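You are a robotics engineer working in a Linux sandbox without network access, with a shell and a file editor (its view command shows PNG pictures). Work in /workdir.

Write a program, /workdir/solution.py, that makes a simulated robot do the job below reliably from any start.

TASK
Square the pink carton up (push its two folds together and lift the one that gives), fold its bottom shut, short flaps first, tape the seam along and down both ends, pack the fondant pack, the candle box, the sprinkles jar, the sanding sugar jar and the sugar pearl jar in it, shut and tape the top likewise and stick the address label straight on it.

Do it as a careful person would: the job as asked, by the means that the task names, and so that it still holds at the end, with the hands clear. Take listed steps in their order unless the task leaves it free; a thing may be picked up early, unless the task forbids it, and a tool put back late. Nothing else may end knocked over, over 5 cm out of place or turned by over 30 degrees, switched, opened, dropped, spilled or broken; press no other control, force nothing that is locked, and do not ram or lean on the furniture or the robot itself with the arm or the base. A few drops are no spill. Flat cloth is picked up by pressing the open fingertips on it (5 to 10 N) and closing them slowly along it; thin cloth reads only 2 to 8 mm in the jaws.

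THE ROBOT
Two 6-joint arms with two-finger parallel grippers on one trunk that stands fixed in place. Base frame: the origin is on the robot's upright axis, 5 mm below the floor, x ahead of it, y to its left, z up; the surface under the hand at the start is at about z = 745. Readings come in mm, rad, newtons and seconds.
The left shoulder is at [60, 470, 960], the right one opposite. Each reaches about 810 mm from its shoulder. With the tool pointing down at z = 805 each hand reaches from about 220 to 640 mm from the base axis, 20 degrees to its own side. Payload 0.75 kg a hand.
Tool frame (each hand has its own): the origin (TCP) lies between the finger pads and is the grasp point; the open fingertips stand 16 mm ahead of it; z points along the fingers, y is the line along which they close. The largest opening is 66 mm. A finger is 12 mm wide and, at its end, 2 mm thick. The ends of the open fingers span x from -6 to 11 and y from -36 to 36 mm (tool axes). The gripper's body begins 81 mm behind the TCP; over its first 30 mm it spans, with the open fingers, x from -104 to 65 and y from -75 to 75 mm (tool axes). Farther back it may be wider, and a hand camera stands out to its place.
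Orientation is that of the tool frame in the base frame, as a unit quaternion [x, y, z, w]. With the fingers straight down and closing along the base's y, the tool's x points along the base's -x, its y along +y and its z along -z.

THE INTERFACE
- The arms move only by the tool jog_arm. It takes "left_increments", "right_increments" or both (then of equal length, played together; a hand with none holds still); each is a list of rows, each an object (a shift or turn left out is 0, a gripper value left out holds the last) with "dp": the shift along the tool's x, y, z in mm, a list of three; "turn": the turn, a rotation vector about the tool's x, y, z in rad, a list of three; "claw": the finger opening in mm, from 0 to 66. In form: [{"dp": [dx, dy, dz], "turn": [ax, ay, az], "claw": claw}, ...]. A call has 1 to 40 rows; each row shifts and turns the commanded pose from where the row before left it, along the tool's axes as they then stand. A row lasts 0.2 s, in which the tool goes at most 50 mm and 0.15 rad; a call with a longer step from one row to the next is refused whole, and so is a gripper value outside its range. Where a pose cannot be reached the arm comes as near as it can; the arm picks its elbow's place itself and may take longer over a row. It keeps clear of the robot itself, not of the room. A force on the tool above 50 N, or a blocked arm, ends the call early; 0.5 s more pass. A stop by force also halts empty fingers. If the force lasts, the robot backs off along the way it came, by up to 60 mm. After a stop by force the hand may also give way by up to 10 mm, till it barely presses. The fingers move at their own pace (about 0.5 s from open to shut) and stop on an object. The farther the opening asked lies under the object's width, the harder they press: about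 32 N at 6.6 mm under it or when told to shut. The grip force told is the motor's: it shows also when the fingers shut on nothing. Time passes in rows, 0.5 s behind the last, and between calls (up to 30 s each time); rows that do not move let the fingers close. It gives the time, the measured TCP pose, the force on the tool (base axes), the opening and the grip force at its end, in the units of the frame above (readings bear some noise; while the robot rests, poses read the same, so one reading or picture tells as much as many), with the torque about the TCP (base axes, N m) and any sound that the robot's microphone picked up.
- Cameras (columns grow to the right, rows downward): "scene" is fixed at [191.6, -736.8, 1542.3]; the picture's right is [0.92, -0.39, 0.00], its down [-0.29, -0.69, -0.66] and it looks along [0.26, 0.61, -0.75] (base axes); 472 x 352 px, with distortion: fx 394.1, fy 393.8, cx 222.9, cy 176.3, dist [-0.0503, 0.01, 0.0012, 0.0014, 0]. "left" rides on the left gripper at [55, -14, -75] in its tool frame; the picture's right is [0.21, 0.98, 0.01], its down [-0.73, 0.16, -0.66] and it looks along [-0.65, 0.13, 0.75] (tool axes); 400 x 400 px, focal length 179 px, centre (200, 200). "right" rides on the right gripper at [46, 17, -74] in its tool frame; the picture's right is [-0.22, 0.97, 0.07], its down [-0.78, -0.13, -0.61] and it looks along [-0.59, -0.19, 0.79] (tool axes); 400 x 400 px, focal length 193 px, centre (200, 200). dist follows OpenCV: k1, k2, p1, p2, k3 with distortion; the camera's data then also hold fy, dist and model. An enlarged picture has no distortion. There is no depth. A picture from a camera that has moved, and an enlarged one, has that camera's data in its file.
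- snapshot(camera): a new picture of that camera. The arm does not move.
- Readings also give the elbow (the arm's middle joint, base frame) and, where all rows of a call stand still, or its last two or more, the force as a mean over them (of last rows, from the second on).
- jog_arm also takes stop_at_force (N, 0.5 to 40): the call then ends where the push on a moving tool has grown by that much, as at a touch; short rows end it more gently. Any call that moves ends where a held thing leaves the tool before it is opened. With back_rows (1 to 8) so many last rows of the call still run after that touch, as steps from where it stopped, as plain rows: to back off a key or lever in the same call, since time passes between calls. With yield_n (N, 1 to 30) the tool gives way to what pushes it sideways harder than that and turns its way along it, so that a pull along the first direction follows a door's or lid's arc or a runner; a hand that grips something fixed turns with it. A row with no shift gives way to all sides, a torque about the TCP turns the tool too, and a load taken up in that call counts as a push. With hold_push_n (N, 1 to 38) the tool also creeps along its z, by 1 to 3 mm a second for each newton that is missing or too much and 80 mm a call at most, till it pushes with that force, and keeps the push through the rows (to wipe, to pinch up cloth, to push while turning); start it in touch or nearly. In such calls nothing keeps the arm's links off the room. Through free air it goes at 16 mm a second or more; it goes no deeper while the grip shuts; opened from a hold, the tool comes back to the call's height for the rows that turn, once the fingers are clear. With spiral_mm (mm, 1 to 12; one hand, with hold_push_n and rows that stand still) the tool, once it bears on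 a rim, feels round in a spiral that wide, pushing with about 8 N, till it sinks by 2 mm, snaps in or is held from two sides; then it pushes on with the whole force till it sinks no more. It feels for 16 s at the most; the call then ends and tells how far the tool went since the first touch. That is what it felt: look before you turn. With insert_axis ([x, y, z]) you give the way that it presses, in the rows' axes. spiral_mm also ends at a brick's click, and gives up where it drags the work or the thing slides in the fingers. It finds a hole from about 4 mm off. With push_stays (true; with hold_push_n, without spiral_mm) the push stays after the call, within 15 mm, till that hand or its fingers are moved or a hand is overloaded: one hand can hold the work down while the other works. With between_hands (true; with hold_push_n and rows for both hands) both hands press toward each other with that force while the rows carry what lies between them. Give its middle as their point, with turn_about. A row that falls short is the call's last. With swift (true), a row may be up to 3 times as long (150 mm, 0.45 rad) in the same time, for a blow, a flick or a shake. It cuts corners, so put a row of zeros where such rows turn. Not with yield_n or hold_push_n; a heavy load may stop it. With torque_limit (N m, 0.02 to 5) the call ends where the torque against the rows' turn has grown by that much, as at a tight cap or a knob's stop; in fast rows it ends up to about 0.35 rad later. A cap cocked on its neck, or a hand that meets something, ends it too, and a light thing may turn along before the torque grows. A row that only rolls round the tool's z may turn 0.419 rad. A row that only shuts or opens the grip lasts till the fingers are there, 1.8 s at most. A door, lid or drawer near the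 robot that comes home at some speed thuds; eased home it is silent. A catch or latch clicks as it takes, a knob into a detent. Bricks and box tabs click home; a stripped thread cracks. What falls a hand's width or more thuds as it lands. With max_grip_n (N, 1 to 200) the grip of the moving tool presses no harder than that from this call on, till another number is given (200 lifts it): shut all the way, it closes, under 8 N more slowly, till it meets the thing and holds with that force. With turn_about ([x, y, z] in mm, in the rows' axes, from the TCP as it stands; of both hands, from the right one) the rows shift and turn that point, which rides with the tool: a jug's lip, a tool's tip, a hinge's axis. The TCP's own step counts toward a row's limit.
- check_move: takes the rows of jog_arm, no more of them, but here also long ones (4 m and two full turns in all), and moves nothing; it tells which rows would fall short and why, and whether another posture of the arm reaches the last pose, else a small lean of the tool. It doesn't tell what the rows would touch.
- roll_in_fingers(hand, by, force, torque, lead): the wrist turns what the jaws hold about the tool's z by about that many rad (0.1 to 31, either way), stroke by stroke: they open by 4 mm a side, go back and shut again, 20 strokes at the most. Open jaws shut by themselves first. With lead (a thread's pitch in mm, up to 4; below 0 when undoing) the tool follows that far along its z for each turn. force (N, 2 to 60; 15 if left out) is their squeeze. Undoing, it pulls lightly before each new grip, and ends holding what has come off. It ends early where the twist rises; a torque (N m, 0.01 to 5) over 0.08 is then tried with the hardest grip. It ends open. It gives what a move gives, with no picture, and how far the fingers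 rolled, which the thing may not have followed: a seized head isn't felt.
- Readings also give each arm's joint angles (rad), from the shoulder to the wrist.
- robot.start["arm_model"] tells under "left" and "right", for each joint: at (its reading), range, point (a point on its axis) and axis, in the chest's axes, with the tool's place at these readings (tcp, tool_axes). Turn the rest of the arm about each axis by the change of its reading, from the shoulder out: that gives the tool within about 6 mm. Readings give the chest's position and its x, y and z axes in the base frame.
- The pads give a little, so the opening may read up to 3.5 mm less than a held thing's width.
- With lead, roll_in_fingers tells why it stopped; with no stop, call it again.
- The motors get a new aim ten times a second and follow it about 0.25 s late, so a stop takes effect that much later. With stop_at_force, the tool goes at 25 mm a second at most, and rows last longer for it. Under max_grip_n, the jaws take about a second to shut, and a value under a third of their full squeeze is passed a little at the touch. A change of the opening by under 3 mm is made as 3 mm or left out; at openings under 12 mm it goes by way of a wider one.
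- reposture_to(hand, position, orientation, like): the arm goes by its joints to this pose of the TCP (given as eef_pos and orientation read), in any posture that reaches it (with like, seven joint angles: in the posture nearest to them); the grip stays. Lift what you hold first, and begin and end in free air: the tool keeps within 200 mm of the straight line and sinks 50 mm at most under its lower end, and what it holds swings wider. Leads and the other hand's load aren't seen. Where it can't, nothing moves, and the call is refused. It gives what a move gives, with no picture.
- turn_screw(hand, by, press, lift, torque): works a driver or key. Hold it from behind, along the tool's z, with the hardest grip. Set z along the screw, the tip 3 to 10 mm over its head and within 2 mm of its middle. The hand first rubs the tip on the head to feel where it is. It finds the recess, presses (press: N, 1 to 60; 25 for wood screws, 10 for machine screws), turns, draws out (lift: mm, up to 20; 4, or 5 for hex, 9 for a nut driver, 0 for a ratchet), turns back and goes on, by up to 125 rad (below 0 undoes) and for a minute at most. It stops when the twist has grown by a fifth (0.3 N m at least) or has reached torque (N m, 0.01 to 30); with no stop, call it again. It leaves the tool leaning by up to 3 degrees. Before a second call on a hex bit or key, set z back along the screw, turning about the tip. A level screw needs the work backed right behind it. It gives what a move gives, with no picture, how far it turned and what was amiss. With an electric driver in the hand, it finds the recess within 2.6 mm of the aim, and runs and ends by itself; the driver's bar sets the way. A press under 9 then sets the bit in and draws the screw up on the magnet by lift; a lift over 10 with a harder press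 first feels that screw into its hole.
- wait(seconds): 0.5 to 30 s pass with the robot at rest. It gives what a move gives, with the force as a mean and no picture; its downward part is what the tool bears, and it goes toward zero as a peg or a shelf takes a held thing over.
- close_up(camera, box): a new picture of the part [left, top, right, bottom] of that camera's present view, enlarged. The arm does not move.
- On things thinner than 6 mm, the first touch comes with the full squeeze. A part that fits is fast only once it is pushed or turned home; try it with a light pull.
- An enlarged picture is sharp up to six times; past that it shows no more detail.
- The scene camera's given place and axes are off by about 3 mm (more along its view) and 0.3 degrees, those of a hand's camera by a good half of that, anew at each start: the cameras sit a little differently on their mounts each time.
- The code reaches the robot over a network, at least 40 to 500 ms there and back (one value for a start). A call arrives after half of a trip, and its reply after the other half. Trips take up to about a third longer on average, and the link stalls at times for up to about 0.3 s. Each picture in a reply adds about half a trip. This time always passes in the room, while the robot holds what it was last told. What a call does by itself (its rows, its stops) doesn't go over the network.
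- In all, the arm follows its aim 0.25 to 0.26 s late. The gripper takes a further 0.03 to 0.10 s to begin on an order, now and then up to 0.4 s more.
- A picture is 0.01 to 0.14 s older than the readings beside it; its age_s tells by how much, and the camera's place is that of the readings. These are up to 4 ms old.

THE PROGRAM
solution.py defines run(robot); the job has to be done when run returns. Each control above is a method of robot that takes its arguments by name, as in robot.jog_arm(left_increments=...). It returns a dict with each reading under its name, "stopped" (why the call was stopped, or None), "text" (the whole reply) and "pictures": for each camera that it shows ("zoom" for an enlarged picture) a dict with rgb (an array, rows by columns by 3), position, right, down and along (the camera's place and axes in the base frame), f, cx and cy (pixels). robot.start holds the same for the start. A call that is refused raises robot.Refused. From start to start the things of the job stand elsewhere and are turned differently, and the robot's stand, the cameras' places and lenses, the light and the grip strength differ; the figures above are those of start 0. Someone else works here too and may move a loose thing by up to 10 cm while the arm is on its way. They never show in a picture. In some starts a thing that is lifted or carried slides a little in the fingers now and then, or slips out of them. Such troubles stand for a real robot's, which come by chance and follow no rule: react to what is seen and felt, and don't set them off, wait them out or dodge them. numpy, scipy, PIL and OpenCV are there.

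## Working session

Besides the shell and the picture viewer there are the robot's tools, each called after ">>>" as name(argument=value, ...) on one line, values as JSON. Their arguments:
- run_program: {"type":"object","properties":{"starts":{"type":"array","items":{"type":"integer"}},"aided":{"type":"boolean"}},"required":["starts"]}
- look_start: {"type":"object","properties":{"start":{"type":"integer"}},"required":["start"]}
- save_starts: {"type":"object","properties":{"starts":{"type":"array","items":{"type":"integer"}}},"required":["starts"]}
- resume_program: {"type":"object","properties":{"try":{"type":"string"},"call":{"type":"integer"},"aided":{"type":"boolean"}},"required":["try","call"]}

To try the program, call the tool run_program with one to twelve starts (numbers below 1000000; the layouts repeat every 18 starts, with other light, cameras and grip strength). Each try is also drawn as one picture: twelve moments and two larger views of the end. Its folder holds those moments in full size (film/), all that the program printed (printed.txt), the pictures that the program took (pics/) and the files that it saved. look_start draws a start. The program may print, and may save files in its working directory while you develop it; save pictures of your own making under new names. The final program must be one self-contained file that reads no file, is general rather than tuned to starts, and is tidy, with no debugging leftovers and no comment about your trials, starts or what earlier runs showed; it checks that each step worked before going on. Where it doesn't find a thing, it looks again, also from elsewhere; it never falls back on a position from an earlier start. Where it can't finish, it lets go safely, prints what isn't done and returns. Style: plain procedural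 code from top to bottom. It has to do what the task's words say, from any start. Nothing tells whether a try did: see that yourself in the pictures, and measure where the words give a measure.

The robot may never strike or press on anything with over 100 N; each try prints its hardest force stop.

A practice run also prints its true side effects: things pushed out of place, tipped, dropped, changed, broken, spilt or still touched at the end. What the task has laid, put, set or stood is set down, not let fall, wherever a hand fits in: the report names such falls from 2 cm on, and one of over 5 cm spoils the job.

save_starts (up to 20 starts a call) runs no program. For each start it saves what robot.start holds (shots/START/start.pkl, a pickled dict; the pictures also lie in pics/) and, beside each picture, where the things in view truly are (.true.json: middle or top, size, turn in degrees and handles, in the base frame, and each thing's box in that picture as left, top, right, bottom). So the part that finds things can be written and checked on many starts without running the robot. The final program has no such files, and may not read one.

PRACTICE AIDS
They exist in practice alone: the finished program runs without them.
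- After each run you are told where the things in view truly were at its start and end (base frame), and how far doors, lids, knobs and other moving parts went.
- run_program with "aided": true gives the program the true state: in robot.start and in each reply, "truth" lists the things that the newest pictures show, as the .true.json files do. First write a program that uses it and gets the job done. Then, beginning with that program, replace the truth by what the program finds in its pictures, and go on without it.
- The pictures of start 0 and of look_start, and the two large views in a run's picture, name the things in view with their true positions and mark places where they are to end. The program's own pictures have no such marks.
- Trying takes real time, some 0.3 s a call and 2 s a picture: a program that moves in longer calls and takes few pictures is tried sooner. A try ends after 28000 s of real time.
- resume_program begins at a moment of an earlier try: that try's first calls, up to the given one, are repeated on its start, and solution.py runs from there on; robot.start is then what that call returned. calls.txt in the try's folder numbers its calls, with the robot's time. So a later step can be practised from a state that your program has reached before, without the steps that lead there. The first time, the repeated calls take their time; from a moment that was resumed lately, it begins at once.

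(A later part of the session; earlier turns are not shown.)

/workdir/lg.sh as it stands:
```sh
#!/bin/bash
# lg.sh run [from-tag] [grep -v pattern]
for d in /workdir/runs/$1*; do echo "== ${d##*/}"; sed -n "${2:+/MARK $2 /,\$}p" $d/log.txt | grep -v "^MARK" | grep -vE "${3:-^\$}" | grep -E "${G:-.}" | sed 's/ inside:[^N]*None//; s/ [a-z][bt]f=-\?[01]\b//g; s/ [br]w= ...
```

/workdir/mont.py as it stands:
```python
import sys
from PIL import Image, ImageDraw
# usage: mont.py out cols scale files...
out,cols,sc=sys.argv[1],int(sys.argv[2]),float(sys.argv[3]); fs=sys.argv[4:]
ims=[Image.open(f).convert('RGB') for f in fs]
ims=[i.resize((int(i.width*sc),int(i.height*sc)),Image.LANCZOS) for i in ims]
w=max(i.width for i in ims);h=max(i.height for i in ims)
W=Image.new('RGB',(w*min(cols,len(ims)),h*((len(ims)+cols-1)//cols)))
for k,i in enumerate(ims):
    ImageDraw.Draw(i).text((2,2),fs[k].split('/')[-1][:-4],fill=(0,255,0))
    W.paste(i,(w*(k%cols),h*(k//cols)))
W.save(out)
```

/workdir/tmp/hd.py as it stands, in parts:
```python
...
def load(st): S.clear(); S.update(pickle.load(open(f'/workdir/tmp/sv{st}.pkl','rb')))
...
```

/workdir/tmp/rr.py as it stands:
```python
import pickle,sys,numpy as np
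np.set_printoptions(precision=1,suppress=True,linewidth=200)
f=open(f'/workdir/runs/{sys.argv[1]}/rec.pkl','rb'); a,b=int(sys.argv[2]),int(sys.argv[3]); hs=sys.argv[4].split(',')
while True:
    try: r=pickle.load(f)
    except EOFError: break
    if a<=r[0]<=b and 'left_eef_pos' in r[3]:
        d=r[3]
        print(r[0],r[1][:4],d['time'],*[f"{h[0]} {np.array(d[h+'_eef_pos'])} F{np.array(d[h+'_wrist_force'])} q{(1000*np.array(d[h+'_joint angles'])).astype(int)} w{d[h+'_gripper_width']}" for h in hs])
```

```bash
cd /workdir && cat src/goods.py src/tape.py src/flip.py src/label.py src/room.py
```

```text
# ---------------------------------------------------------------- the goods

GRIP_FORCE = {"fondant pack": 5, "candle box": 6, "red jar": 15, "blue jar": 15, "white jar": 15}
TILTS = (0, -20, 20, -35, 35, -45, 45)
PLACES = {"fondant pack": (0, -8), "candle box": (0, -8), "red jar": (64, -34), "blue jar": (64, 36), "white jar": (-64, 0)}


def carton_blocks(box, folds):
    """The carton's body and its upper flaps, which are folded in by the angles given."""
    C, a, m = box
    height = C[2] - S["table"]
    blocks = [block(C - height / 2 * UP, np.column_stack([a, m, UP]), (226, 156, height))]
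    for flap, angle in folds.items():
        out, side, hinge, length = flap_hinge(box, flap)
        ray = spin(np.cross(out, UP), angle) @ UP
        blocks.append(block(hinge + 37.5 * ray, np.column_stack([side, ray, np.cross(side, ray)]), (length, 75, 12)))
    return blocks


def grip_point(thing):
    return thing["centre"] + (thing["size"][2] / 2 - (5 if thing["round"] else 1)) * UP


def best_grip(hand, thing, others, tilts):
    """The clearest way for a hand to take a thing from above, as its merit and the tool's axes."""
    p, grips = grip_point(thing), [(-1000, None)]
    for yaw in range(0, 360, 15) if thing["round"] else (0, 22, -22, 180, 202, 158):
        for tilt in tilts:
            R = aim(-UP, x=spin(UP, yaw) @ thing["axes"][:, 0]) @ spin(vec(0, 1, 0), tilt)
            if reaches(hand, way(p - 80 * R[:, 2], R), way(p, R), way(p + 60 * UP, R)):
                room = gaps(np.vstack([hand_points(p - back * R[:, 2], R, 66) for back in (0, 30, 60)]), others).min()
                grips.append((min(room, 25) - 0.15 * abs(tilt) - 0.2 * max(stretch(hand, p, R) - 570, 0)
                              - abs(posture(hand, way(p, R))[5]) - 12 * (yaw % 15 > 0), R))
    return max(grips, key=lambda grip: grip[0])


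def aloft(hand, p, R, height):
    """A way point above p, drawn in toward the shoulder as far as the arm needs."""
    p, inward = vec(p[0], p[1], max(p[2], S["table"] + height)), unit(vec(60 - p[0], 470 * SIDE[hand] - p[1], 0))
    while stretch(hand, p, R) > 585:
        p = p + 5 * inward
    return way(p, R)


def holds(hand, thing):
    return abs(opening(hand) - thing["size"][1]) < 11


def pick(hand, name, tilts):
    """Look at a thing from close above, take it and lift it. Gives the tool's axes, or None if that did not work."""
    thing = S["things"][name]
    p, R = grip_point(thing), best_grip(hand, thing, obstacles(name), tilts)[1]
    if R is None:
        raise Failed(f"the {name} is out of reach")
    over = way(p - 80 * R[:, 2], R, 66)
    travel(**{hand: [aloft(hand, *aimed(hand), 210), onto(hand, dict(aloft(hand, over["p"], R, 210), claw=66), over), over]})
    look_for(name, hand)
    turned = 0 if thing["round"] else wrap(bearing(S["things"][name]["axes"][:, 0]) - bearing(thing["axes"][:, 0]), 180)
    thing, R = S["things"][name], spin(UP, turned) @ R
    if np.linalg.norm(grip_point(thing) - p) > 12 or abs(turned) > 10:
        return None
    p = grip_point(thing)
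    travel(**{hand: way(p - 40 * R[:, 2], R)})
    move(**{hand: [way(p), way()]}, speed=90)
    move(**{hand: [way(claw=0)] + [way()] * 4}, max_grip_n=GRIP_FORCE[name])
    rep('grip ' + name, hand)
    if holds(hand, thing):
        move(**{hand: way(p + 50 * UP)}, speed=120)
    if holds(hand, thing):
        note(name, np.r_[p[:2], bearing(R[:, 1]) + 90, S["seen"][name][3:]])
        return R
    let_go(hand, 66)
    return None


def let_go(hand, claw):
    p, R = aimed(hand)
    move(**{hand: [way(claw=claw), way(), way(p - 50 * R[:, 2]), aloft(hand, p - 50 * R[:, 2], R, 210)]}, speed=120, max_grip_n=200)


def put(hand, name, p, R, height):
    """Carry a thing to p and set it down. Tells whether it was still in the fingers there."""
    above = way(p + 50 * UP, R)
    travel(**{hand: [aloft(hand, *aimed(hand), height), onto(hand, aloft(hand, p, R, height), above), above]})
    arrived = holds(hand, S["things"][name])
    if arrived:
        move(**{hand: [way(p), way()]}, speed=60)
    rep('put', hand)
    let_go(hand, min(S["things"][name]["size"][1] + 10, 66))
    return arrived


def ease(name):
    """How well each hand can take a thing where it stands."""
    return {hand: best_grip(hand, S["things"][name], obstacles(name), TILTS)[0] for hand in HANDS}


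def shift(name, spots):
    """Take a thing to the best of the spots: each is a place on the table, its merit and the turns allowed there."""
    grips = ease(name)
    hand, other = HANDS if grips["left"] > min(grips["right"], 0) else HANDS[::-1]
    stand_back([other])
    R = pick(hand, name, TILTS)
    if R is not None:
        thing, others, ways = S["things"][name], obstacles(name), []
        body = lattice((-0.5, 0.5, 4), (-0.5, 0.5, 3), (0, 0.5, 2)) * thing["size"] @ thing["axes"].T
        for spot, merit, yaws in sorted(spots, key=lambda spot: -spot[1]):
            if ways and merit + 24 < max(w[0] for w in ways):
                break
            centre = vec(spot[0], spot[1], thing["centre"][2])
            p = grip_point(dict(thing, centre=centre))
            for yaw in yaws:
                turned = yaw - bearing(thing["axes"][:, 0])
                Q = spin(UP, turned)
                if reaches(hand, way(p - 50 * Q @ R[:, 2], Q @ R), way(p + 50 * UP, Q @ R), way(p, Q @ R)):
                    room = gaps(np.vstack([centre + body @ Q.T] + [hand_points(p + up * UP, Q @ R, 60) for up in (0, 40)]), others).min()
                    ways.append((min(room, 25, 8 * room - 21) + merit - abs(posture(hand, way(p, Q @ R))[5]), p, turned))
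        merit, p, turned = max(ways, key=lambda w: w[0], default=(0, grip_point(thing), 0))
        log('shift', name, hand, round(merit), p)
        if put(hand, name, p + UP, spin(UP, turned) @ R, thing["size"][2] + 95):
            note(name, np.r_[p[:2], S["seen"][name][2] + turned, S["seen"][name][3:]])
        look_for(name, hand)
    stand_back([hand])


def free_spots(name, zones):
    """Spots on the left of the table, the better the farther they lie from the zones."""
    half, height = S["things"][name]["size"][[0, 2]] * (0.5, 1)
    places = lattice((200, 640, 19), (0, 440, 19), (S["table"] + min(height, 60), 0, 1))
    places = places[(on_table(places) > half + 10) & (gaps(places, obstacles(name)) > half + 8)]
    merits = (0.2 * np.minimum(gaps(places, zones + [handover_zone()]), 70) - 60 * (gaps(places, zones) < half + 8)
              - 0.02 * np.linalg.norm(places[:, :2] - (330, 200), axis=1))
    return [(place, merit, range(0, 360, 30)) for place, merit in zip(places, merits)]


def clear(zones, but=None):
    """Take the goods that stand in the zones to the side."""
    for _ in range(10):
        names = [name for name in GRIP_FORCE if name in S["things"] and name != but and gaps(footprint(S["things"][name]), zones).min() < 0]
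        if not names:
            return
        name = max(names, key=lambda name: max(ease(name).values()))
        shift(name, free_spots(name, zones))
    raise Failed("no room could be made on the table")


def handover_zone():
    """Where the left hand sets the goods down for the right one."""
    return block((max(307, S["edge"] + 39), 50, S["table"]), spin(UP, -15), (100, 90, 200))


def hand_over(name):
    """Bring a thing to where the right hand can take it from straight above."""
    thing, zones = S["things"][name], [handover_zone()]
    if max(ease(name).values()) < 3:
        zones.append(dict(thing, size=thing["size"] + (40, 110, 0)))
    clear(zones, name)
    places = zones[0]["centre"] + lattice((-40, 35, 6), (-30, 15, 4), (thing["size"][2] / 2, 0, 1)) @ zones[0]["axes"].T
    yaws = S["yaw"] + 90 + np.arange(0, 360, 30 if thing["round"] else 180)
    merits = [best_grip("right", dict(thing, centre=place, axes=spin(UP, yaws[0])), obstacles(name), (0,))[0] for place in places]
    shift(name, [(place, 20 + 2 * min(merit, 18), yaws) for place, merit, inside in zip(places, merits, on_table(places)) if inside > 28]
          + free_spots(name, [thing]))


def pack():
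    floor = 8
    for name in GRIP_FORCE:
        for _ in range(8):
            box = C, a, m = see_carton()
            S["carton blocks"] = carton_blocks(box, dict(zip(FLAPS, S["standing"][4:])))
            stand_back(["left"])
            if best_grip("right", S["things"][name], obstacles(name), (0,))[0] < 6:
                hand_over(name)
            elif pick("right", name, (0,)) is not None:
                thing = S["things"][name]
                p = C + PLACES[name][0] * a + PLACES[name][1] * m
                p[2] = grip_point(thing)[2] + (8 if thing["round"] else floor)
                if put("right", name, p, aim(-UP, x=-m), thing["size"][2] + 180):
                    break
                look_for(name, "right")
        else:
            raise Failed(f"the {name} could not be packed")
        floor += S["things"].pop(name)["size"][2]
        mark(name.split()[0])
    S["carton blocks"] = []
    stand_back()


# ---------------------------------------------------------------- the tape gun

GUN_TILT = spin(vec(0, 1, 0), 20)
ROLLER = vec(-192, -32, -8) @ GUN_TILT           # in the tool frame
GUN_AXES = GUN_TILT.T @ np.diag([-1.0, 1, -1])
GUN_POINTS = ROLLER + np.vstack([lattice((-154, -46, 3), (6, 114, 3), (-28, 28, 2)), lattice((0, 14, 2), (-14, 14, 2), (-28, 28, 2))]) @ GUN_AXES.T


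def gun_ways(swing, lift=0):
    """Way points that roll the gun, which lies on its side, up onto its roller; it is shifted and turned by `swing`."""
    handle, u = vec(*S["seen"]["gun"][:2], S["table"] + 29), heading(S["seen"]["gun"][2])
    v, ways = np.cross(UP, u), []
    R, p, foot = aim(-UP, x=-u) @ GUN_TILT, handle + 45 * u - 6 * UP, handle + 232 * u - 40 * v - 29 * UP
    for t in np.linspace(0, 1, 5):
        Q = spin(UP, swing[2] * t) @ spin(v, 20 * t) @ spin(u, 70 * t)
        ways.append(way(vec(*p[:2] + swing[:2] * t, S["table"] + (Q @ (p - foot))[2] + lift * t), Q @ R))
    return ways


def best_swing():
    """The least shift and turn with which the arm gets the gun up, clear of the other things."""
    swings, others = [], [S["things"]["leaflet"], PLATFORM, block(S["work"], spin(UP, S["yaw"]), (230, 170, 360))]
    for swing in lattice((-100, 100, 5), (-50, 150, 5), (-90, 30, 9)):
        ways = gun_ways(swing)
        rollers = np.array([w["p"] + w["R"] @ ROLLER for w in ways])
        if on_table(rollers).min() > min(on_table(rollers)[0] - 5, 25) and reaches("right", raised(ways[0], 100), *ways, raised(ways[-1], 170)):
            room = min(gaps(np.vstack([hand_points(w["p"], w["R"], 20), w["p"] + GUN_POINTS @ w["R"].T]), others).min() for w in ways)
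            swings.append((5 * min(room, 35) - np.linalg.norm(rollers[-1] - rollers[0]) - 0.3 * abs(swing[2]), swing))
    if not swings:
        raise Failed("the tape gun is out of reach")
    log('swing', *max(swings, key=lambda s: s[0]))
    return max(swings, key=lambda s: s[0])[1]


def take_gun():
    for _ in range(5):
        before, S["swing"] = S["seen"]["gun"], best_swing()
        ways = gun_ways(S["swing"])
        travel(right=onto("right", dict(raised(ways[0], 100), claw=60), *ways))
        look_for("gun", "right")
        if np.abs(S["seen"]["gun"] - before).max() < 12:
            ways = gun_ways(S["swing"])
            travel(right=dict(raised(ways[0], 50), claw=45))
            move(right=[ways[0], way(claw=0), way()], speed=80, max_grip_n=200)
            rep('gun', 'right')
            if 12 < opening("right") < 28:
                move(right=ways[1:] + [raised(ways[-1], 170)], speed=100)
            if 12 < opening("right") < 28:
                return
            let_go("right", 50)
    raise Failed("the tape gun could not be taken")


def return_gun():
    ways = gun_ways(S["swing"], 12)[::-1]
    travel(right=onto("right", raised(ways[0], 170), *ways))
    move(right=ways + [way(claw=45), way(), raised(ways[-1], 120)], speed=100)


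def gun_at(box, s, z, lean, ahead=0, up=0):
    """A way point with the gun's roller at s along the seam and z over it, and its handle leaning toward the robot."""
    C, a, m = box
    R, push = spin(m, -lean) @ np.column_stack([-UP, a, -m]) @ GUN_AXES.T, ahead * a + up * UP
    return way(C + s * a + z * UP - R @ ROLLER, R, push=np.r_[push, np.cross(R @ ROLLER / 1000, push)])


def choose_work_place(height):
    """Where the carton of that height is to stand: as far ahead as the leaflet leaves room for the gun, up to a limit."""
    leaflet = S["things"]["leaflet"]
    for x in range(415, 344, -5):
        S["work"], S["yaw"] = vec(max(x, S["edge"] + 147), WORK_Y, S["table"]), np.interp(x, (345, 385), (-9, -15))
        far = gun_at((S["work"] + height * UP, heading(S["yaw"]), heading(S["yaw"] + 90)), 142, -60, -7)
        if ((leaflet["centre"] - far["p"] - GUN_POINTS @ far["R"].T) @ leaflet["axes"][:, 0]).min() > -10:
            return


def roll_tape(box):
    """Lay the tape up the far end, along the seam and down the near end, and cut it there."""
    C, a, m = box
    far = [gun_at(box, *place) for place in ((144, -58, -7), (125, -58, -7, -2.5), (125, -58, -7, -2.5), (125, -12, -7, -2), (133, 0, -7), (130, 34, -5))]
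    top = [gun_at(box, *place) for place in ((103, 38, 0), (82, 28, 0), (74, 14, 0, -1, -6), (66, 14, 0, -1, -8))]
    near = [gun_at(box, *place) for place in ((-95, 14, 10, -1, -8), (-112, 15, 20, -1, -2), (-138, 14, 35, -1), (-142, 0, 52, -1), (-135, -18, 57, 0, -1),
                                              (-125, -24, 56, 2, -1), (-125, -32, 54, 2, -2), (-125, -46, 50, 2, -2))]
    cut = [gun_at(box, *place) for place in ((-126, -48, 42, 2, -2), (-130, -48, 30, 2, -2), (-180, -20, 30), (-190, 60, 0))]
    travel(right=[onto("right", raised(far[0], 30 * UP - 130 * m), *far, *top, *near, *cut), raised(far[0], -30 * m)])
    travel(right=far[0], speed=60)
    rp = lambda P=C: (rep(), peek(P, 240), 'blue tape gun' in TR and gunrep(C, a, m))
    rp(C + 100 * a + 50 * UP); mark('pre')
    move(right=far[1:3], speed=40); rp(C + 50 * a + 50 * UP)
    move(right=far[3:], speed=40)
    for _ in range(4):
        if pose("right")[0][2] < far[-1]["p"][2] - 5:
            travel(right=far[-1], speed=40)
    rp(C + 50 * a + 50 * UP)
    move(right=top, speed=40); rp(C + 50 * a + 50 * UP)
    anchor = on_flap(box, "left", 90, 18, aim(slant(heading(-90), 42), x=-UP), -30, 1, 16, 24)
    travel(left=[way(aimed("left")[0] + 40 * UP - 20 * a), way(aimed("left")[0] + 50 * UP - 40 * a + 80 * m), onto("left", raised(anchor, 40 * UP + 20 * m), anchor)])
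    move(left=[raised(anchor, 10), anchor], speed=60); rp(); mark('anchor')
    move(right=near[:1], speed=50); rp(C - 100 * a)
    move(right=near[1:], speed=50); rp(C - 100 * a)
    move(right=cut, speed=50); rp(C - 100 * a)
    travel(left=raised(anchor, 70 * UP + 100 * m), right=raised(cut[-1], 50 * a - 150 * m)); mark('cut')


def turn_over():
    """Clamp the carton between the fingertips of both hands, lift it, turn it end over end and set it down."""
    C, a, m = see_carton()
    choose_work_place(103)

    def clamp(hand, turned, height, tilt, gap=0, press=10):
        inward = -SIDE[hand] * m
        if hand == "left":
            R = spin(m, turned - 20) @ aim(slant(inward, 45 * tilt), x=-a) @ spin(UP, turned / 15)
        else:
            R = spin(m, turned - 36) @ aim(inward, x=UP) @ spin(vec(0, 1, 0), -13 * tilt)
        middle = (C + (S["work"] - C) * turned / 180) * (1, 1, 0) + (S["table"] + height) * UP
        return way(middle - (78 + gap) * inward - TIP * R[:, 2], R, 0 if hand == "left" else 66, press * inward)

    steps = [(0, 106, 1, 40, 0), (0, 106, 1, 0, 0), (0, 106, 1)] + [(turned, 200, 0) for turned in range(0, 181, 30)] + [(180, 110, -1), (180, 66, -1)]
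    ways = {hand: [clamp(hand, *step) for step in steps] for hand in HANDS}
    travel(**{hand: [onto(hand, clamp(hand, 0, 190, 1, 70, 0), *ways[hand]), ways[hand][0]] for hand in HANDS})
    for i, j in ((1, 4), (4, 10), (10, 12)):
        log(move(**{hand: ways[hand][i:j] for hand in HANDS}, speed=80, turn=0.1)); rep(); peek(C, 280)
    move(**{hand: [clamp(hand, 180, 70, -1, 0, 0), clamp(hand, 180, 90, -1, 40, 0), raised(clamp(hand, 165, 90, -1, 50, 0), 120)] for hand in HANDS})
    stand_back()
    S.update(height=103, standing=np.r_[S["work"][:2], bearing(a)], folds=np.zeros(4))


# ---------------------------------------------------------------- the label

def take_label():
    """Pinch the label's free end and draw it off the feeder. Gives how far it is turned in the fingers."""
    def ways_at(skew, pitch):
        x, y, yaw = S["seen"]["label"][:3]
        e, R = heading(yaw), aim(slant(heading(yaw - skew), pitch), x=heading(yaw - skew + 90))
        p = vec(x, y, S["table"] + 74.5) - 42 * e - TIP * R[:, 2]
        return [way(p - back * e + up * UP, R, claw) for back, up, claw in
                ((40, 70, 60), (40, 0, 30), (0, 0, 30), (0, 0, 0), (0, 0, 0), (30, 5, 0), (100, 35, 0), (100, 140, 0))]

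    def merit(angles):
        ways = ways_at(*angles)
        room = min(gaps(hand_points(w["p"], w["R"], 30), carton_blocks(S["box"], {}) + [PLATFORM]).min() for w in ways)
        return 1000 * reaches("left", *ways) + 5 * min(room, 12) - abs(angles[0]) - 2 * angles[1]

    for _ in range(5):
        before, (skew, pitch) = S["seen"]["label"], max(lattice((0, 40, 5), (20, 30, 3)), key=merit)
        log('label', skew, pitch)
        travel(left=onto("left", *ways_at(skew, pitch)))
        look_for("label", "left")
        if np.abs(S["seen"]["label"] - before).max() < 12:
            ways = ways_at(skew, pitch)
            travel(left=ways[1])
            move(left=ways[2:], speed=45, max_grip_n=200)
            rep('label', 'left'); peek(aimed('left')[0], 200)
            return skew
    raise Failed("the label could not be taken")


def stick_label():
    C, a, m = S["box"] = see_carton()
    skew = take_label()
    R = spin(UP, -skew) @ aim(slant(a, 25), x=m)
    for aside in (0, 10, 20, 30):
        middle = C + aside * m + 3 * UP
        lay = [way(middle + s * a + h * UP - TIP * R[:, 2], R) for s, h in ((-22, 85), (-22, 63), (-26, 48), (-37, 23), (-42, 6))]
        if reaches("left", *lay):
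            break
    log('label', skew, aside)

    def dab(s, R, claw, press):
        point = way(middle + s * a - TIP * R[:, 2], R, claw, -press * UP)
        return [raised(point, 16), raised(point, 0), point, point, raised(point, 0), raised(point, 16)]

    travel(left=[onto("left", *lay), lay[1]])
    move(left=lay[2:], speed=40); peek(C, 150)
    tack = dab(35, aim(0.3 * m - UP, x=m), 0, 8)
    travel(right=[onto("right", raised(tack[0], 50), *tack), tack[0]])
    move(right=tack[1:4], speed=40)
    move(left=[way(claw=10), way(), raised(lay[-1], 7 * UP - 34 * a)], speed=40); peek(C, 150)
    move(right=tack[4:] + [raised(tack[-1], 20)], left=[way(), way(), raised(lay[-1], 90 * UP - 34 * a + 150 * m)])
    dabs = [point for s in (45, 22, 0, -22, -45) for point in dab(s, aim(-UP, x=-a), 44, 10)]
    travel(right=onto("right", raised(dabs[0], 10), *dabs))
    move(right=dabs + [raised(dabs[-1], 80)], speed=50)
    stand_back(); peek(C, 150)


# ---------------------------------------------------------------- room for the hands

def block(centre, axes, size, round=False):
    return dict(centre=np.array(centre, float), axes=axes, size=np.array(size, float), round=round)


PLATFORM = block((0, 0, 783), np.eye(3), (356, 1200, 100))      # that the arms stand on


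def gaps(points, blocks):
    """The distance from each point to the nearest of the blocks, below zero inside one."""
    least = np.full(points.shape[:-1], 1000.0)
    for b in blocks:
        local = np.abs((points - b["centre"]) @ b["axes"])
        if b["round"]:
            local[..., 0], local[..., 1] = np.hypot(local[..., 0], local[..., 1]), 0
        out = local - b["size"] / 2
        least = np.minimum(least, np.linalg.norm(np.maximum(out, 0), axis=-1) + np.minimum(out.max(-1), 0))
    return least


def lattice(*spans):
    return np.stack(np.meshgrid(*[np.linspace(*span) for span in spans]), -1).reshape(-1, len(spans))


def footprint(thing):
    ring = np.array([heading(deg) for deg in range(0, 360, 15)])
    ring = ring / (1 if thing["round"] else np.abs(ring).max(1)[:, None])
    return thing["centre"] + (np.vstack([ring, ring + UP]) * thing["size"] / 2) @ thing["axes"].T


FINGERS = lattice((-1, 1, 3), (-1, 1, 2), (0, 1, 7)).T
GRIPPER = np.vstack([lattice((-25, 25, 2), (-75, 75, 9), (-111, -81, 3)), lattice((40, 65, 2), (-30, 30, 4), (-100, -70, 3)),
                     lattice((-111, -60, 4), (-21, 21, 3), (-140, -96, 3)), lattice((-35, 35, 3), (-35, 35, 3), (-200, -120, 4))])


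def hand_points(p, R, claw):
    u, v, t = FINGERS
    fingers = np.column_stack([u * (7 + 23 * t), v * (claw / 2 + 2 + 19 * np.minimum(1.8 * t, 1)), TIP - 97 * t])
    return p + np.vstack([fingers, GRIPPER]) @ R.T


def stretch(hand, p, R):
    return np.linalg.norm(p - HAND * R[:, 2] - vec(60, 470 * SIDE[hand], 960) - S["base"][hand])


def reaches(hand, *path, most=592):
    """Whether the arm gets along a path with room in its joints, its elbow and its wrist never straight."""
    if max(stretch(hand, w["p"], w["R"]) for w in path) > most:
        return False
    try:
        steps = course(hand, *path)
    except Failed:
        return False
    return joint_room(steps) > 0.08 and steps[:, 4].min() > 0.2


def obstacles(but=None):
    return [b for name, b in S["things"].items() if name != but] + S["carton blocks"] + [PLATFORM]
```

```bash
cd /workdir && ls runs/094_start6/*.png | head -100 | xargs -n1 basename | tr '\n' ' '; W=200 ./lg.sh 094_start6 | sed -n 1,70p
```

```text
c0137.png c0178.png c0191.png c0195.png c0203.png c0210.png c0229.png c0244.png c0263.png c0278.png c0298.png c0313.png c0332.png c0347.png c0366.png c0382.png film.png p0135.png p0136.png p0137.png p0141.png p0142.png p0148.png p0150.png p0156.png p0158.png p0161.png p0163.png p0165.png p0167.png p0174.png p0176.png p0177.png p0178.png p0181.png p0183.png p0185.png p0189.png p0190.png p0191.png p0193.png p0194.png p0195.png p0201.png p0202.png p0203.png p0208.png p0209.png p0210.png p0214.png p0215.png p0223.png p0224.png p0227.png p0228.png p0229.png p0232.png p0233.png p0242.png p0243.png p0244.png p0248.png p0249.png p0257.png p0258.png p0261.png p0262.png p0263.png p0266.png p0267.png p0276.png p0277.png p0278.png p0282.png p0283.png p0291.png p0292.png p0296.png p0297.png p0298.png p0301.png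 p0302.png p0311.png p0312.png p0313.png p0317.png p0318.png p0326.png p0327.png p0330.png p0331.png p0332.png p0335.png p0336.png p0345.png p0346.png p0347.png p0351.png p0352.png p0360.png == 094_start6
[137] carton [424 -164 -13 90 89 90 90 90] err [-0.1 1.2 -0.1] 90 in 0.96 out 0.01 [23 87 44]
[137] TRUE bbf=90 fbf=90 lbf=90 rbf=90 lw=90 carton:[412 -241 865] y-13 t90
swing 81.96993128069968 [-50 100 -45]
[140] restate right [6 2 -40 -4 18 0] [5 -5 -23 -4 8 0]
[142] seen gun [513 -490 30] err [-1.3 0.2 0.1] sc 0.51 [0.2 0.1] [184 82]
[144] gun | r p[551 -468 761] e[0 -1 -1] F[1 0 4] w21.8
[147] | l p[426 -161 934] e[0 -2 6] F[-2 7 19] w65.9 | r p[620 -203 1042] e[0 0 0] F[-13 -3 0] w21.7
[148] TRUE bbf=90 fbf=90 lbf=90 lw=90 carton:[412 -241 865] y-13 t90
 roller [150.1 -3.7 -59.8] in hand [-177.4 -25.2 -74.4] [-0.1 -20.4 0.5]
[149] | l p[426 -161 934] e[0 -2 6] F[-4 7 18] w65.9 | r p[602 -197 1036] e[1 0 -7] F[18 1 -11] w21.8
[150] TRUE bbf=90 fbf=90 lbf=90 lw=90 carton:[411 -240 865] y-13 t90
 roller [132 -1.3 -67.3] in hand [-179.3 -19.3 -74.1] [0.3 -20 -1.2]
[155] | l p[426 -161 934] e[0 -2 6] F[-2 7 17] w65.9 | r p[601 -195 1137] e[0 0 0] F[0 0 -9] w21.8
[156] TRUE bbf=90 fbf=90 lbf=90 lw=90 carton:[411 -240 865] y-13 t90
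 roller [144.6 2.6 31.8] in hand [-179.3 -18.8 -73.3] [-0.2 -19.9 -1.4]
 [157] heard: rip
[157] | l p[426 -161 934] e[0 -2 6] F[-3 7 18] w65.9 | r p[521 -179 1125] e[0 -1 5] F[8 1 3] w21.8
[158] TRUE bbf=90 fbf=90 lbf=90 lw=90 carton:[411 -240 865] y-13 t90
 roller [77 -1 16.7] in hand [-179 -21.7 -75.4] [1.2 -20.3 -0.4]
[160] | l p[405 -88 934] e[-3 0 6] F[1 -1 22] w23.9 | r p[520 -178 1125] e[-1 0 4] F[9 1 4] w21.7
[161] TRUE bbf=90 fbf=90 lbf=90 lw=90 carton:[411 -240 865] y-13 t90
 roller [76.1 -1.2 16.7] in hand [-178.6 -21.4 -75.6] [1.2 -20.3 -0.5]
 [162] heard: rip, rip, rip
[162] | l p[405 -88 934] e[-3 0 6] F[-6 6 21] w23.9 | r p[330 -137 1125] e[-1 -3 2] F[6 2 2] w21.7
[163] TRUE bbf=90 fbf=90 lbf=90 lw=90 carton:[411 -240 865] y-13 t90
 roller [-86 -2.3 16.9] in hand [-179.1 -21.1 -73 ] [-0.4 -20.1 -0.7]
 [164] heard: rip
[164] | l p[405 -88 934] e[-3 0 6] F[-4 6 22] w23.9 | r p[181 -98 1016] e[1 1 0] F[-7 -3 1] w21.8
[165] TRUE bbf=90 fbf=90 lbf=90 lw=90 carton:[412 -240 865] y-13 t90
 roller [-122.4 -3.6 -50.2] in hand [-181.1 -31.2 -77.3] [-0.5 -21.2 1.8]
 [166] heard: snap
[166] | l p[405 -88 934] e[-3 0 6] F[-4 7 20] w23.9 | r p[270 -124 1170] e[-2 -4 3] F[0 0 -12] w21.8
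[167] TRUE bbf=90 fbf=90 lbf=90 lw=90 carton:[412 -239 865] y-13 t90
 roller [-186.6 -8.5 65.2] in hand [-173.9 -28.7 -77.7] [1.8 -21.2 2.2]
[171] restate right [-5 -9 -36 11 13 -14] [-4 -14 -21 14 7 -11]
[174] TRUE bbf=90 fbf=90 lbf=90 lw=90 carton:[413 -209 865] y-15 t90
[178] carton [427 -133 -15 90 88 88 82 88] err [-0.5 0.3 -0.1] 90 in 0.73 out 0.02 [86 82 89]
[178] TRUE bbf=90 fbf=90 lbf=90 rbf=90 lw=90 carton:[413 -209 865] y-15 t90
None
[180] | l p[454 -39 931] e[2 3 -8] F[-11 23 3] w0.0 | r p[400 -220 937] e[-2 4 -2] F[-5 -11 -7] w65.9
[181] TRUE bbf=90 fbf=90 lbf=90 rbf=90 lw=90 carton:[414 -205 960] y-17 t93
None
[182] | l p[445 -70 933] e[6 4 -6] F[-1 17 1] w0.0 | r p[387 -250 939] e[-3 5 0] F[2 -9 -7] w65.9
[183] TRUE bbf=90 fbf=90 lbf=90 rbf=90 lw=90 carton:[400 -236 919] y164 t92
None
[184] | l p[440 -69 817] e[6 8 1] F[0 17 9] w0.0 | r p[390 -248 812] e[2 6 5] F[-8 -15 13] w65.9
[185] TRUE bbf=90 fbf=90 lbf=90 rbf=90 lw=90 carton:[404 -234 791] y164 t90
[191] carton [416 -160 -15 90 3 1 1 1] err [-0.4 -0.1 -0.2] 90 in 0.83 out 0.01 [98 88 108]
[191] TRUE fbf=90 rbf=90 carton:[403 -235 791] y165 t90
[195] carton [416 -160 -15 90 4 1 1 2] err [-0.5 0 -0 ] 90 in 0.83 out 0.01 [98 90 109]
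[195] TRUE fbf=90 rbf=90 carton:[403 -235 791] y165 t90
[199] restate right [-20 -7 1 6 6 -8] [-2 -4 -5 5 1 -4]
[203] carton [413 -166 -14 90 2 -56 1 -47] err [-0.4 0.3 0.2] 90 in 0.86 out 0.02 [88 65 102]
[203] TRUE fbf=90 rbf=90 btf=-54 ftf=-46 carton:[401 -241 791] y166 t90
[210] carton [491 -197 -4 90 -37 -54 -37 -47] err [-0.8 0.7 0.1] 90 in 0.86 out 0.03 [88 91 86]
[210] TRUE fbf=90 rbf=90 btf=-54 ftf=-46 ltf=-10 rtf=-37 carton:[493 -275 791] y176 t90
[215] seen fondant pack [300 217 2] err [-0.5 0.2 -3 ] sc 0.82 [0.1 0.1] [64 77]
[218] grip fondant pack | l p[301 218 766] e[2 2 -3] F[0 0 2] w46.1
shift fondant pack left 80 [275.1 27.5 769.7]
[221] put | l p[276 28 768] e[1 1 -2] F[2 -1 1] w45.9
[224] seen fondant pack [277 30 76] err [1 -0.1 -2.9] sc 0.82 [0.2 0.2] [87 72]
[229] carton [491 -198 -4 91 -37 -55 -36 -46] err [-0.8 0.4 0.1] 90 in 0.85 out 0.02 [83 92 85]
[229] TRUE fbf=90 rbf=90 btf=-54 ftf=-46 ltf=-10 rtf=-37 carton:[493 -275 791] y176 t90
[233] seen fondant pack [275 30 79] err [-1 0.1 0.2] sc 0.77 [0.1 0.2] [65 58]
[236] grip fondant pack | r p[272 27 766] e[-2 -2 -3] F[-1 -2 2] w45.2
[239] put | r p[489 -204 778] e[-1 1 1] F[-2 -2 1] w45.2
[244] carton [492 -198 -4 91 -38 -56 -35 -47] err [0 0.2 -0 ] 90 in 0.82 out 0.02 [83 92 87]
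[244] TRUE fbf=90 rbf=90 btf=-54 ftf=-46 ltf=-10 rtf=-37 carton:[493 -275 791] y176 t90
[249] seen candle box [439 246 86] err [-0.3 0.7 -0.1] sc 0.67 [0.1 0.1] [87 52]
```

```bash
cd /workdir && python3 tmp/rr.py 094_start6 166 175 left,right; python3 tmp/rr.py 094_start6 196 208 left,right; python3 mont.py tmp/a.png 2 1 runs/094_start6/p0167.png runs/094_start6/p0174.png runs/094_start6/p0203.png runs/094_start6/p0210.png; ls runs/094_start6/film
```

```text
166 jog_ 301.6 l [406.1 -91.9 929.4] F[-4.9  7.6 20.7] q[  876   757     0  1054   726   784 -1065] w23.9 r [ 266.5 -118.1 1155.9] F[  0.    0.9 -12.5] q[ 784 -251    0 2407 2492 1026  435] w21.8
168 jog_ 303.5 l [434.1   5.9 989.5] F[ 11.4 -10.8  -0.8] q[  710   510     0  1278   754   911 -1183] w23.9 r [ 284.2 -272.8 1157. ] F[ 7.2  1.1 -5.7] q[  63 -454    0 2569 1974 1473  862] w21.8
169 jog_ 306.0 l [ 331.1  129.2 1026.5] F[ 6.7 -6.  -0.5] q[ 637   -3    0 1868  759  963 -330] w65.9 r [ 282.4 -272.7 1156.8] F[ 7.2  2.6 -5.1] q[  61 -454    0 2569 1969 1480  864] w21.8
170 jog_ 309.1 l [ 329.8  130.  1026.2] F[ 7.9 -5.8  2.2] q[ 635   -7    0 1874  763  963 -328] w65.9 r [ 504.  -360.5 1009.5] F[-12.1   2.1  -3.9] q[-168  576    0 1417 1201 1785 -113] w21.8
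171 repo 310.1 l [ 329.8  130.  1026.2] F[ 7.7 -6.7  0.8] q[ 635   -7    0 1874  763  963 -328] w65.9 r [ 505.5 -361.8 1010.9] F[-12.3   3.6  -3.1] q[-169  581    0 1401 1199 1792 -119] w21.8
172 jog_ 317.8 l [ 329.8  130.  1026.2] F[ 8.  -6.2  2. ] q[ 635   -7    0 1874  763  963 -328] w65.9 r [ 559.9 -462.9  879.3] F[ 0.7  0.9 -5.1] q[  84  808    0  949 -178 1660 -564] w44.8
173 jog_ 320.5 l [ 329.8  130.  1026.3] F[ 8.2 -6.2  2. ] q[ 635   -7    0 1874  763  963 -328] w65.9 r [ 264.3 -382.9 1040.6] F[3.6 2.1 2.9] q[ -26 -675    0 2311  501 1293 -583] w65.8
175 jog_ 322.7 l [ 329.8  130.1 1026.3] F[ 7.7 -6.7  1.9] q[ 635   -7    0 1874  763  963 -328] w65.9 r [ 335.8 -219.9 1137.7] F[-5.2 -4.2 -6.4] q[ 691  -66    0 1405   87 1599  422] w65.8
196 jog_ 364.0 l [ 419.4 -130.   906.2] F[ 4.9 -6.4  9.9] q[ 929  908    0  852  581  714 -824] w0.0 r [ 410.8 -199.5  901.9] F[0.6 0.9 4. ] q[  510   190     0  1974   567   651 -1314] w0.0
197 jog_ 368.9 l [446.6 -39.3 942.8] F[ 0.   0.7 -6.6] q[  784   668     0  1150   667   784 -1000] w0.0 r [ 390.9 -278.6  962.9] F[ 0.5 -0.6 -6. ] q[  319   -65     0  2073   539   860 -1417] w0.0
198 jog_ 371.4 l [ 334.   132.2 1021.9] F[ 7.7 -6.3 -0.6] q[ 630    9    0 1862  745  972 -328] w65.9 r [ 264.1 -382.1 1039.1] F[5.  0.7 2.9] q[  -9 -675    0 2311  487 1286 -564] w65.9
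199 repo 372.4 l [ 332.9  132.6 1021.4] F[ 7.7 -6.8 -0.4] q[ 628    7    0 1866  747  974 -326] w65.9 r [ 262.9 -385.3 1037.3] F[4.5 2.6 3.7] q[ -26 -679    0 2318  489 1292 -567] w65.9
200 jog_ 374.4 l [ 333.   132.7 1021.4] F[ 8.4 -6.1  0.2] q[ 628    7    0 1866  747  974 -326] w65.9 r [ 336.8 -220.6 1063.2] F[-5.6 -5.  -4.8] q[ 688  -87    0 1679   87 1353  379] w65.9
204 jog_ 378.9 l [ 346.6 -146.1  900.1] F[ 1.3 -2.9  8.6] q[1059  792    0 1091  534  538 -728] w0.0 r [ 476.4 -190.3  898.6] F[2.5 1.2 4. ] q[  449   374     0  1703   541   761 -1332] w0.0
205 jog_ 383.2 l [ 273.9 -119.2  949.9] F[-0.8  0.7 -6.2] q[1161  536    0 1368  422  497 -562] w0.0 r [ 557.1 -205.2  956.9] F[ 1.9  1.2 -5. ] q[  354   520     0  1253   450  1065 -1239] w0.0
206 jog_ 386.1 l [ 332.1  131.4 1019.9] F[ 6.6 -6.6  0.4] q[ 632    3    0 1880  761  956 -339] w65.9 r [ 264.1 -383.4 1038.9] F[ 4.9 -0.3  1.8] q[ -14 -675    0 2311  483 1288 -565] w65.9
207 jog_ 388.1 l [ 331.2  131.6 1019.6] F[ 7.5 -6.9  0.1] q[ 632    3    0 1881  763  958 -339] w65.9 r [ 336.  -219.9 1060.3] F[-5.6 -4.7 -3.6] q[ 696  -91    0 1689   77 1340  398] w65.9
00_172s.png
01_215s.png
02_249s.png
03_318s.png
04_360s.png
05_416s.png
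06_455s.png
07_503s.png
08_538s.png
09_587s.png
10_635s.png
11_668s.png
```

View /workdir/tmp/a.png

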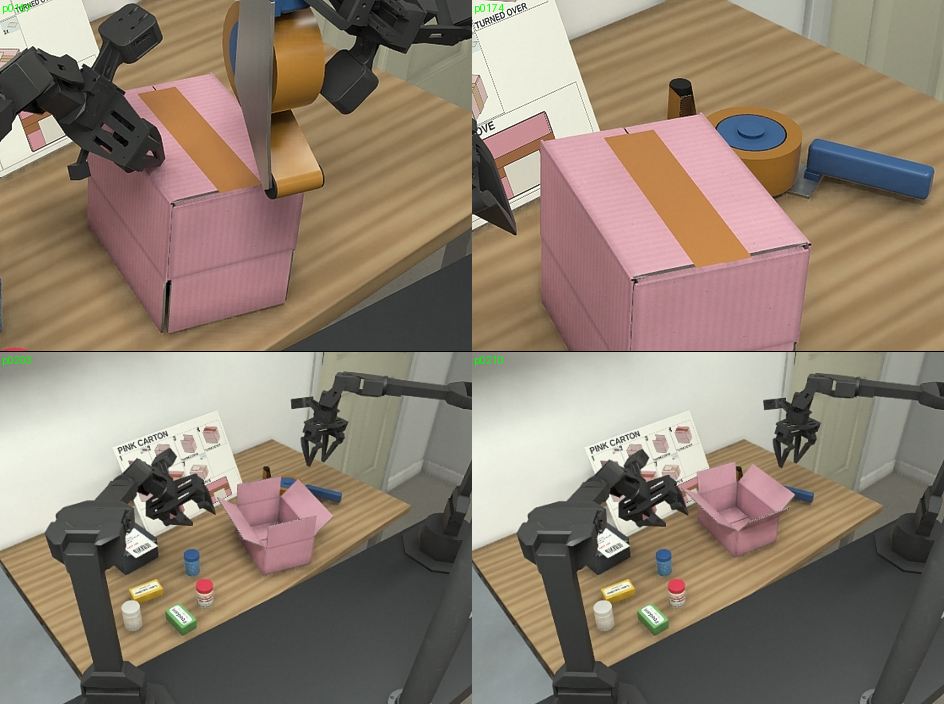

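```bash
cd /workdir && ls runs/094_start6 | grep -v '^[pcv]0'; python3 mont.py tmp/a.png 3 0.8 runs/094_start6/p01{50,58,63,65,81,83}.png; python3 - <<'E'
import pickle
f=open('/workdir/runs/094_start6/rec.pkl','rb')
names=set()
while True:
    try: r=pickle.load(f)
    except EOFError: break
    if r[0] in (167,174,178):
        for t in r[3].get('truth',[]):
            if 'flap' not in t['name'] and 'wall' not in t['name']: print(r[0],t)
E
```

```text
calls.txt
film
film.png
log.txt
pics
printed.txt
rec.pkl
solution.py
state_anchor.pkl
state_blue.pkl
state_btape.pkl
state_btaped.pkl
state_candle.pkl
state_cut.pkl
state_flip.pkl
state_fondant.pkl
state_pack.pkl
state_pre.pkl
state_red.pkl
state_set2.pkl
state_splay.pkl
state_white.pkl
167 {'name': 'pink carton', 'centre': [412.0, -239.0, 865.0], 'size': [220.0, 101.0, 4.0], 'yaw': -13.0, 'tilt': 90, 'foot_top_z': [814.0, 915.0], 'n': 167}
167 {'name': 'fondant pack', 'centre': [306.0, 216.0, 754.0], 'size': [75.0, 45.0, 31.0], 'yaw': 5.0, 'tilt': 0, 'foot_top_z': [738.0, 769.0], 'n': 167}
167 {'name': 'pink carton inside', 'top': [429.0, -164.0, 909.0], 'size': [208.0, 138.0], 'yaw': -13.0, 'n': 167}
167 {'name': 'candle box', 'centre': [445.0, 245.0, 751.0], 'size': [82.0, 43.0, 25.0], 'yaw': 86.0, 'tilt': 0, 'foot_top_z': [738.0, 764.0], 'n': 167}
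167 {'name': 'sprinkles jar', 'centre': [333.0, 128.0, 772.0], 'size': [44.0, 44.0, 67.0], 'yaw': -109.0, 'tilt': 0, 'foot_top_z': [738.0, 805.0], 'n': 167}
167 {'name': 'sanding sugar jar', 'centre': [458.0, 92.0, 772.0], 'size': [44.0, 44.0, 67.0], 'yaw': 113.0, 'tilt': 0, 'foot_top_z': [738.0, 805.0], 'n': 167}
167 {'name': 'sugar pearl jar', 'centre': [368.0, 320.0, 772.0], 'size': [44.0, 44.0, 67.0], 'yaw': 46.0, 'tilt': 0, 'foot_top_z': [738.0, 805.0], 'n': 167}
167 {'name': 'address label', 'centre': [582.0, 206.0, 813.0], 'size': [76.0, 114.0, 0.0], 'yaw': -80.0, 'tilt': 0, 'foot_top_z': [813.0, 814.0], 'n': 167}
167 {'name': 'blue tape gun', 'centre': [294.0, -139.0, 1117.0], 'size': [307.0, 125.0, 58.0], 'yaw': -180.0, 'tilt': 89, 'foot_top_z': [961.0, 1273.0], 'handles': [[280.0, -135.0, 1211.0]], 'n': 167}
174 {'name': 'pink carton', 'centre': [413.0, -209.0, 865.0], 'size': [220.0, 101.0, 4.0], 'yaw': -15.0, 'tilt': 90, 'foot_top_z': [814.0, 915.0], 'n': 174}
174 {'name': 'fondant pack', 'centre': [306.0, 216.0, 754.0], 'size': [75.0, 45.0, 31.0], 'yaw': 5.0, 'tilt': 0, 'foot_top_z': [738.0, 769.0], 'n': 174}
174 {'name': 'pink carton inside', 'top': [433.0, -134.0, 909.0], 'size': [208.0, 138.0], 'yaw': -15.0, 'n': 174}
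174 {'name': 'candle box', 'centre': [445.0, 245.0, 751.0], 'size': [82.0, 43.0, 25.0], 'yaw': 86.0, 'tilt': 0, 'foot_top_z': [738.0, 764.0], 'n': 174}
174 {'name': 'sprinkles jar', 'centre': [333.0, 128.0, 772.0], 'size': [44.0, 44.0, 67.0], 'yaw': -109.0, 'tilt': 0, 'foot_top_z': [738.0, 805.0], 'n': 174}
174 {'name': 'sanding sugar jar', 'centre': [458.0, 92.0, 772.0], 'size': [44.0, 44.0, 67.0], 'yaw': 113.0, 'tilt': 0, 'foot_top_z': [738.0, 805.0], 'n': 174}
174 {'name': 'sugar pearl jar', 'centre': [368.0, 320.0, 772.0], 'size': [44.0, 44.0, 67.0], 'yaw': 46.0, 'tilt': 0, 'foot_top_z': [738.0, 805.0], 'n': 174}
174 {'name': 'address label', 'centre': [582.0, 206.0, 813.0], 'size': [76.0, 114.0, 0.0], 'yaw': -80.0, 'tilt': 0, 'foot_top_z': [813.0, 814.0], 'n': 174}
178 {'name': 'pink carton', 'centre': [413.0, -209.0, 865.0], 'size': [220.0, 101.0, 4.0], 'yaw': -15.0, 'tilt': 90, 'foot_top_z': [814.0, 915.0], 'n': 178}
178 {'name': 'fondant pack', 'centre': [306.0, 216.0, 754.0], 'size': [75.0, 45.0, 31.0], 'yaw': 5.0, 'tilt': 0, 'foot_top_z': [738.0, 769.0], 'n': 178}
178 {'name': 'pink carton inside', 'top': [433.0, -134.0, 909.0], 'size': [208.0, 138.0], 'yaw': -15.0, 'n': 178}
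178 {'name': 'candle box', 'centre': [445.0, 245.0, 751.0], 'size': [82.0, 43.0, 25.0], 'yaw': 86.0, 'tilt': 0, 'foot_top_z': [738.0, 764.0], 'n': 178}
178 {'name': 'sprinkles jar', 'centre': [333.0, 128.0, 772.0], 'size': [44.0, 44.0, 67.0], 'yaw': -109.0, 'tilt': 0, 'foot_top_z': [738.0, 805.0], 'n': 178}
178 {'name': 'sanding sugar jar', 'centre': [458.0, 92.0, 772.0], 'size': [44.0, 44.0, 67.0], 'yaw': 113.0, 'tilt': 0, 'foot_top_z': [738.0, 805.0], 'n': 178}
178 {'name': 'sugar pearl jar', 'centre': [368.0, 320.0, 772.0], 'size': [44.0, 44.0, 67.0], 'yaw': 46.0, 'tilt': 0, 'foot_top_z': [738.0, 805.0], 'n': 178}
178 {'name': 'address label', 'centre': [582.0, 206.0, 813.0], 'size': [76.0, 114.0, 0.0], 'yaw': -80.0, 'tilt': 0, 'foot_top_z': [813.0, 814.0], 'n': 178}
```

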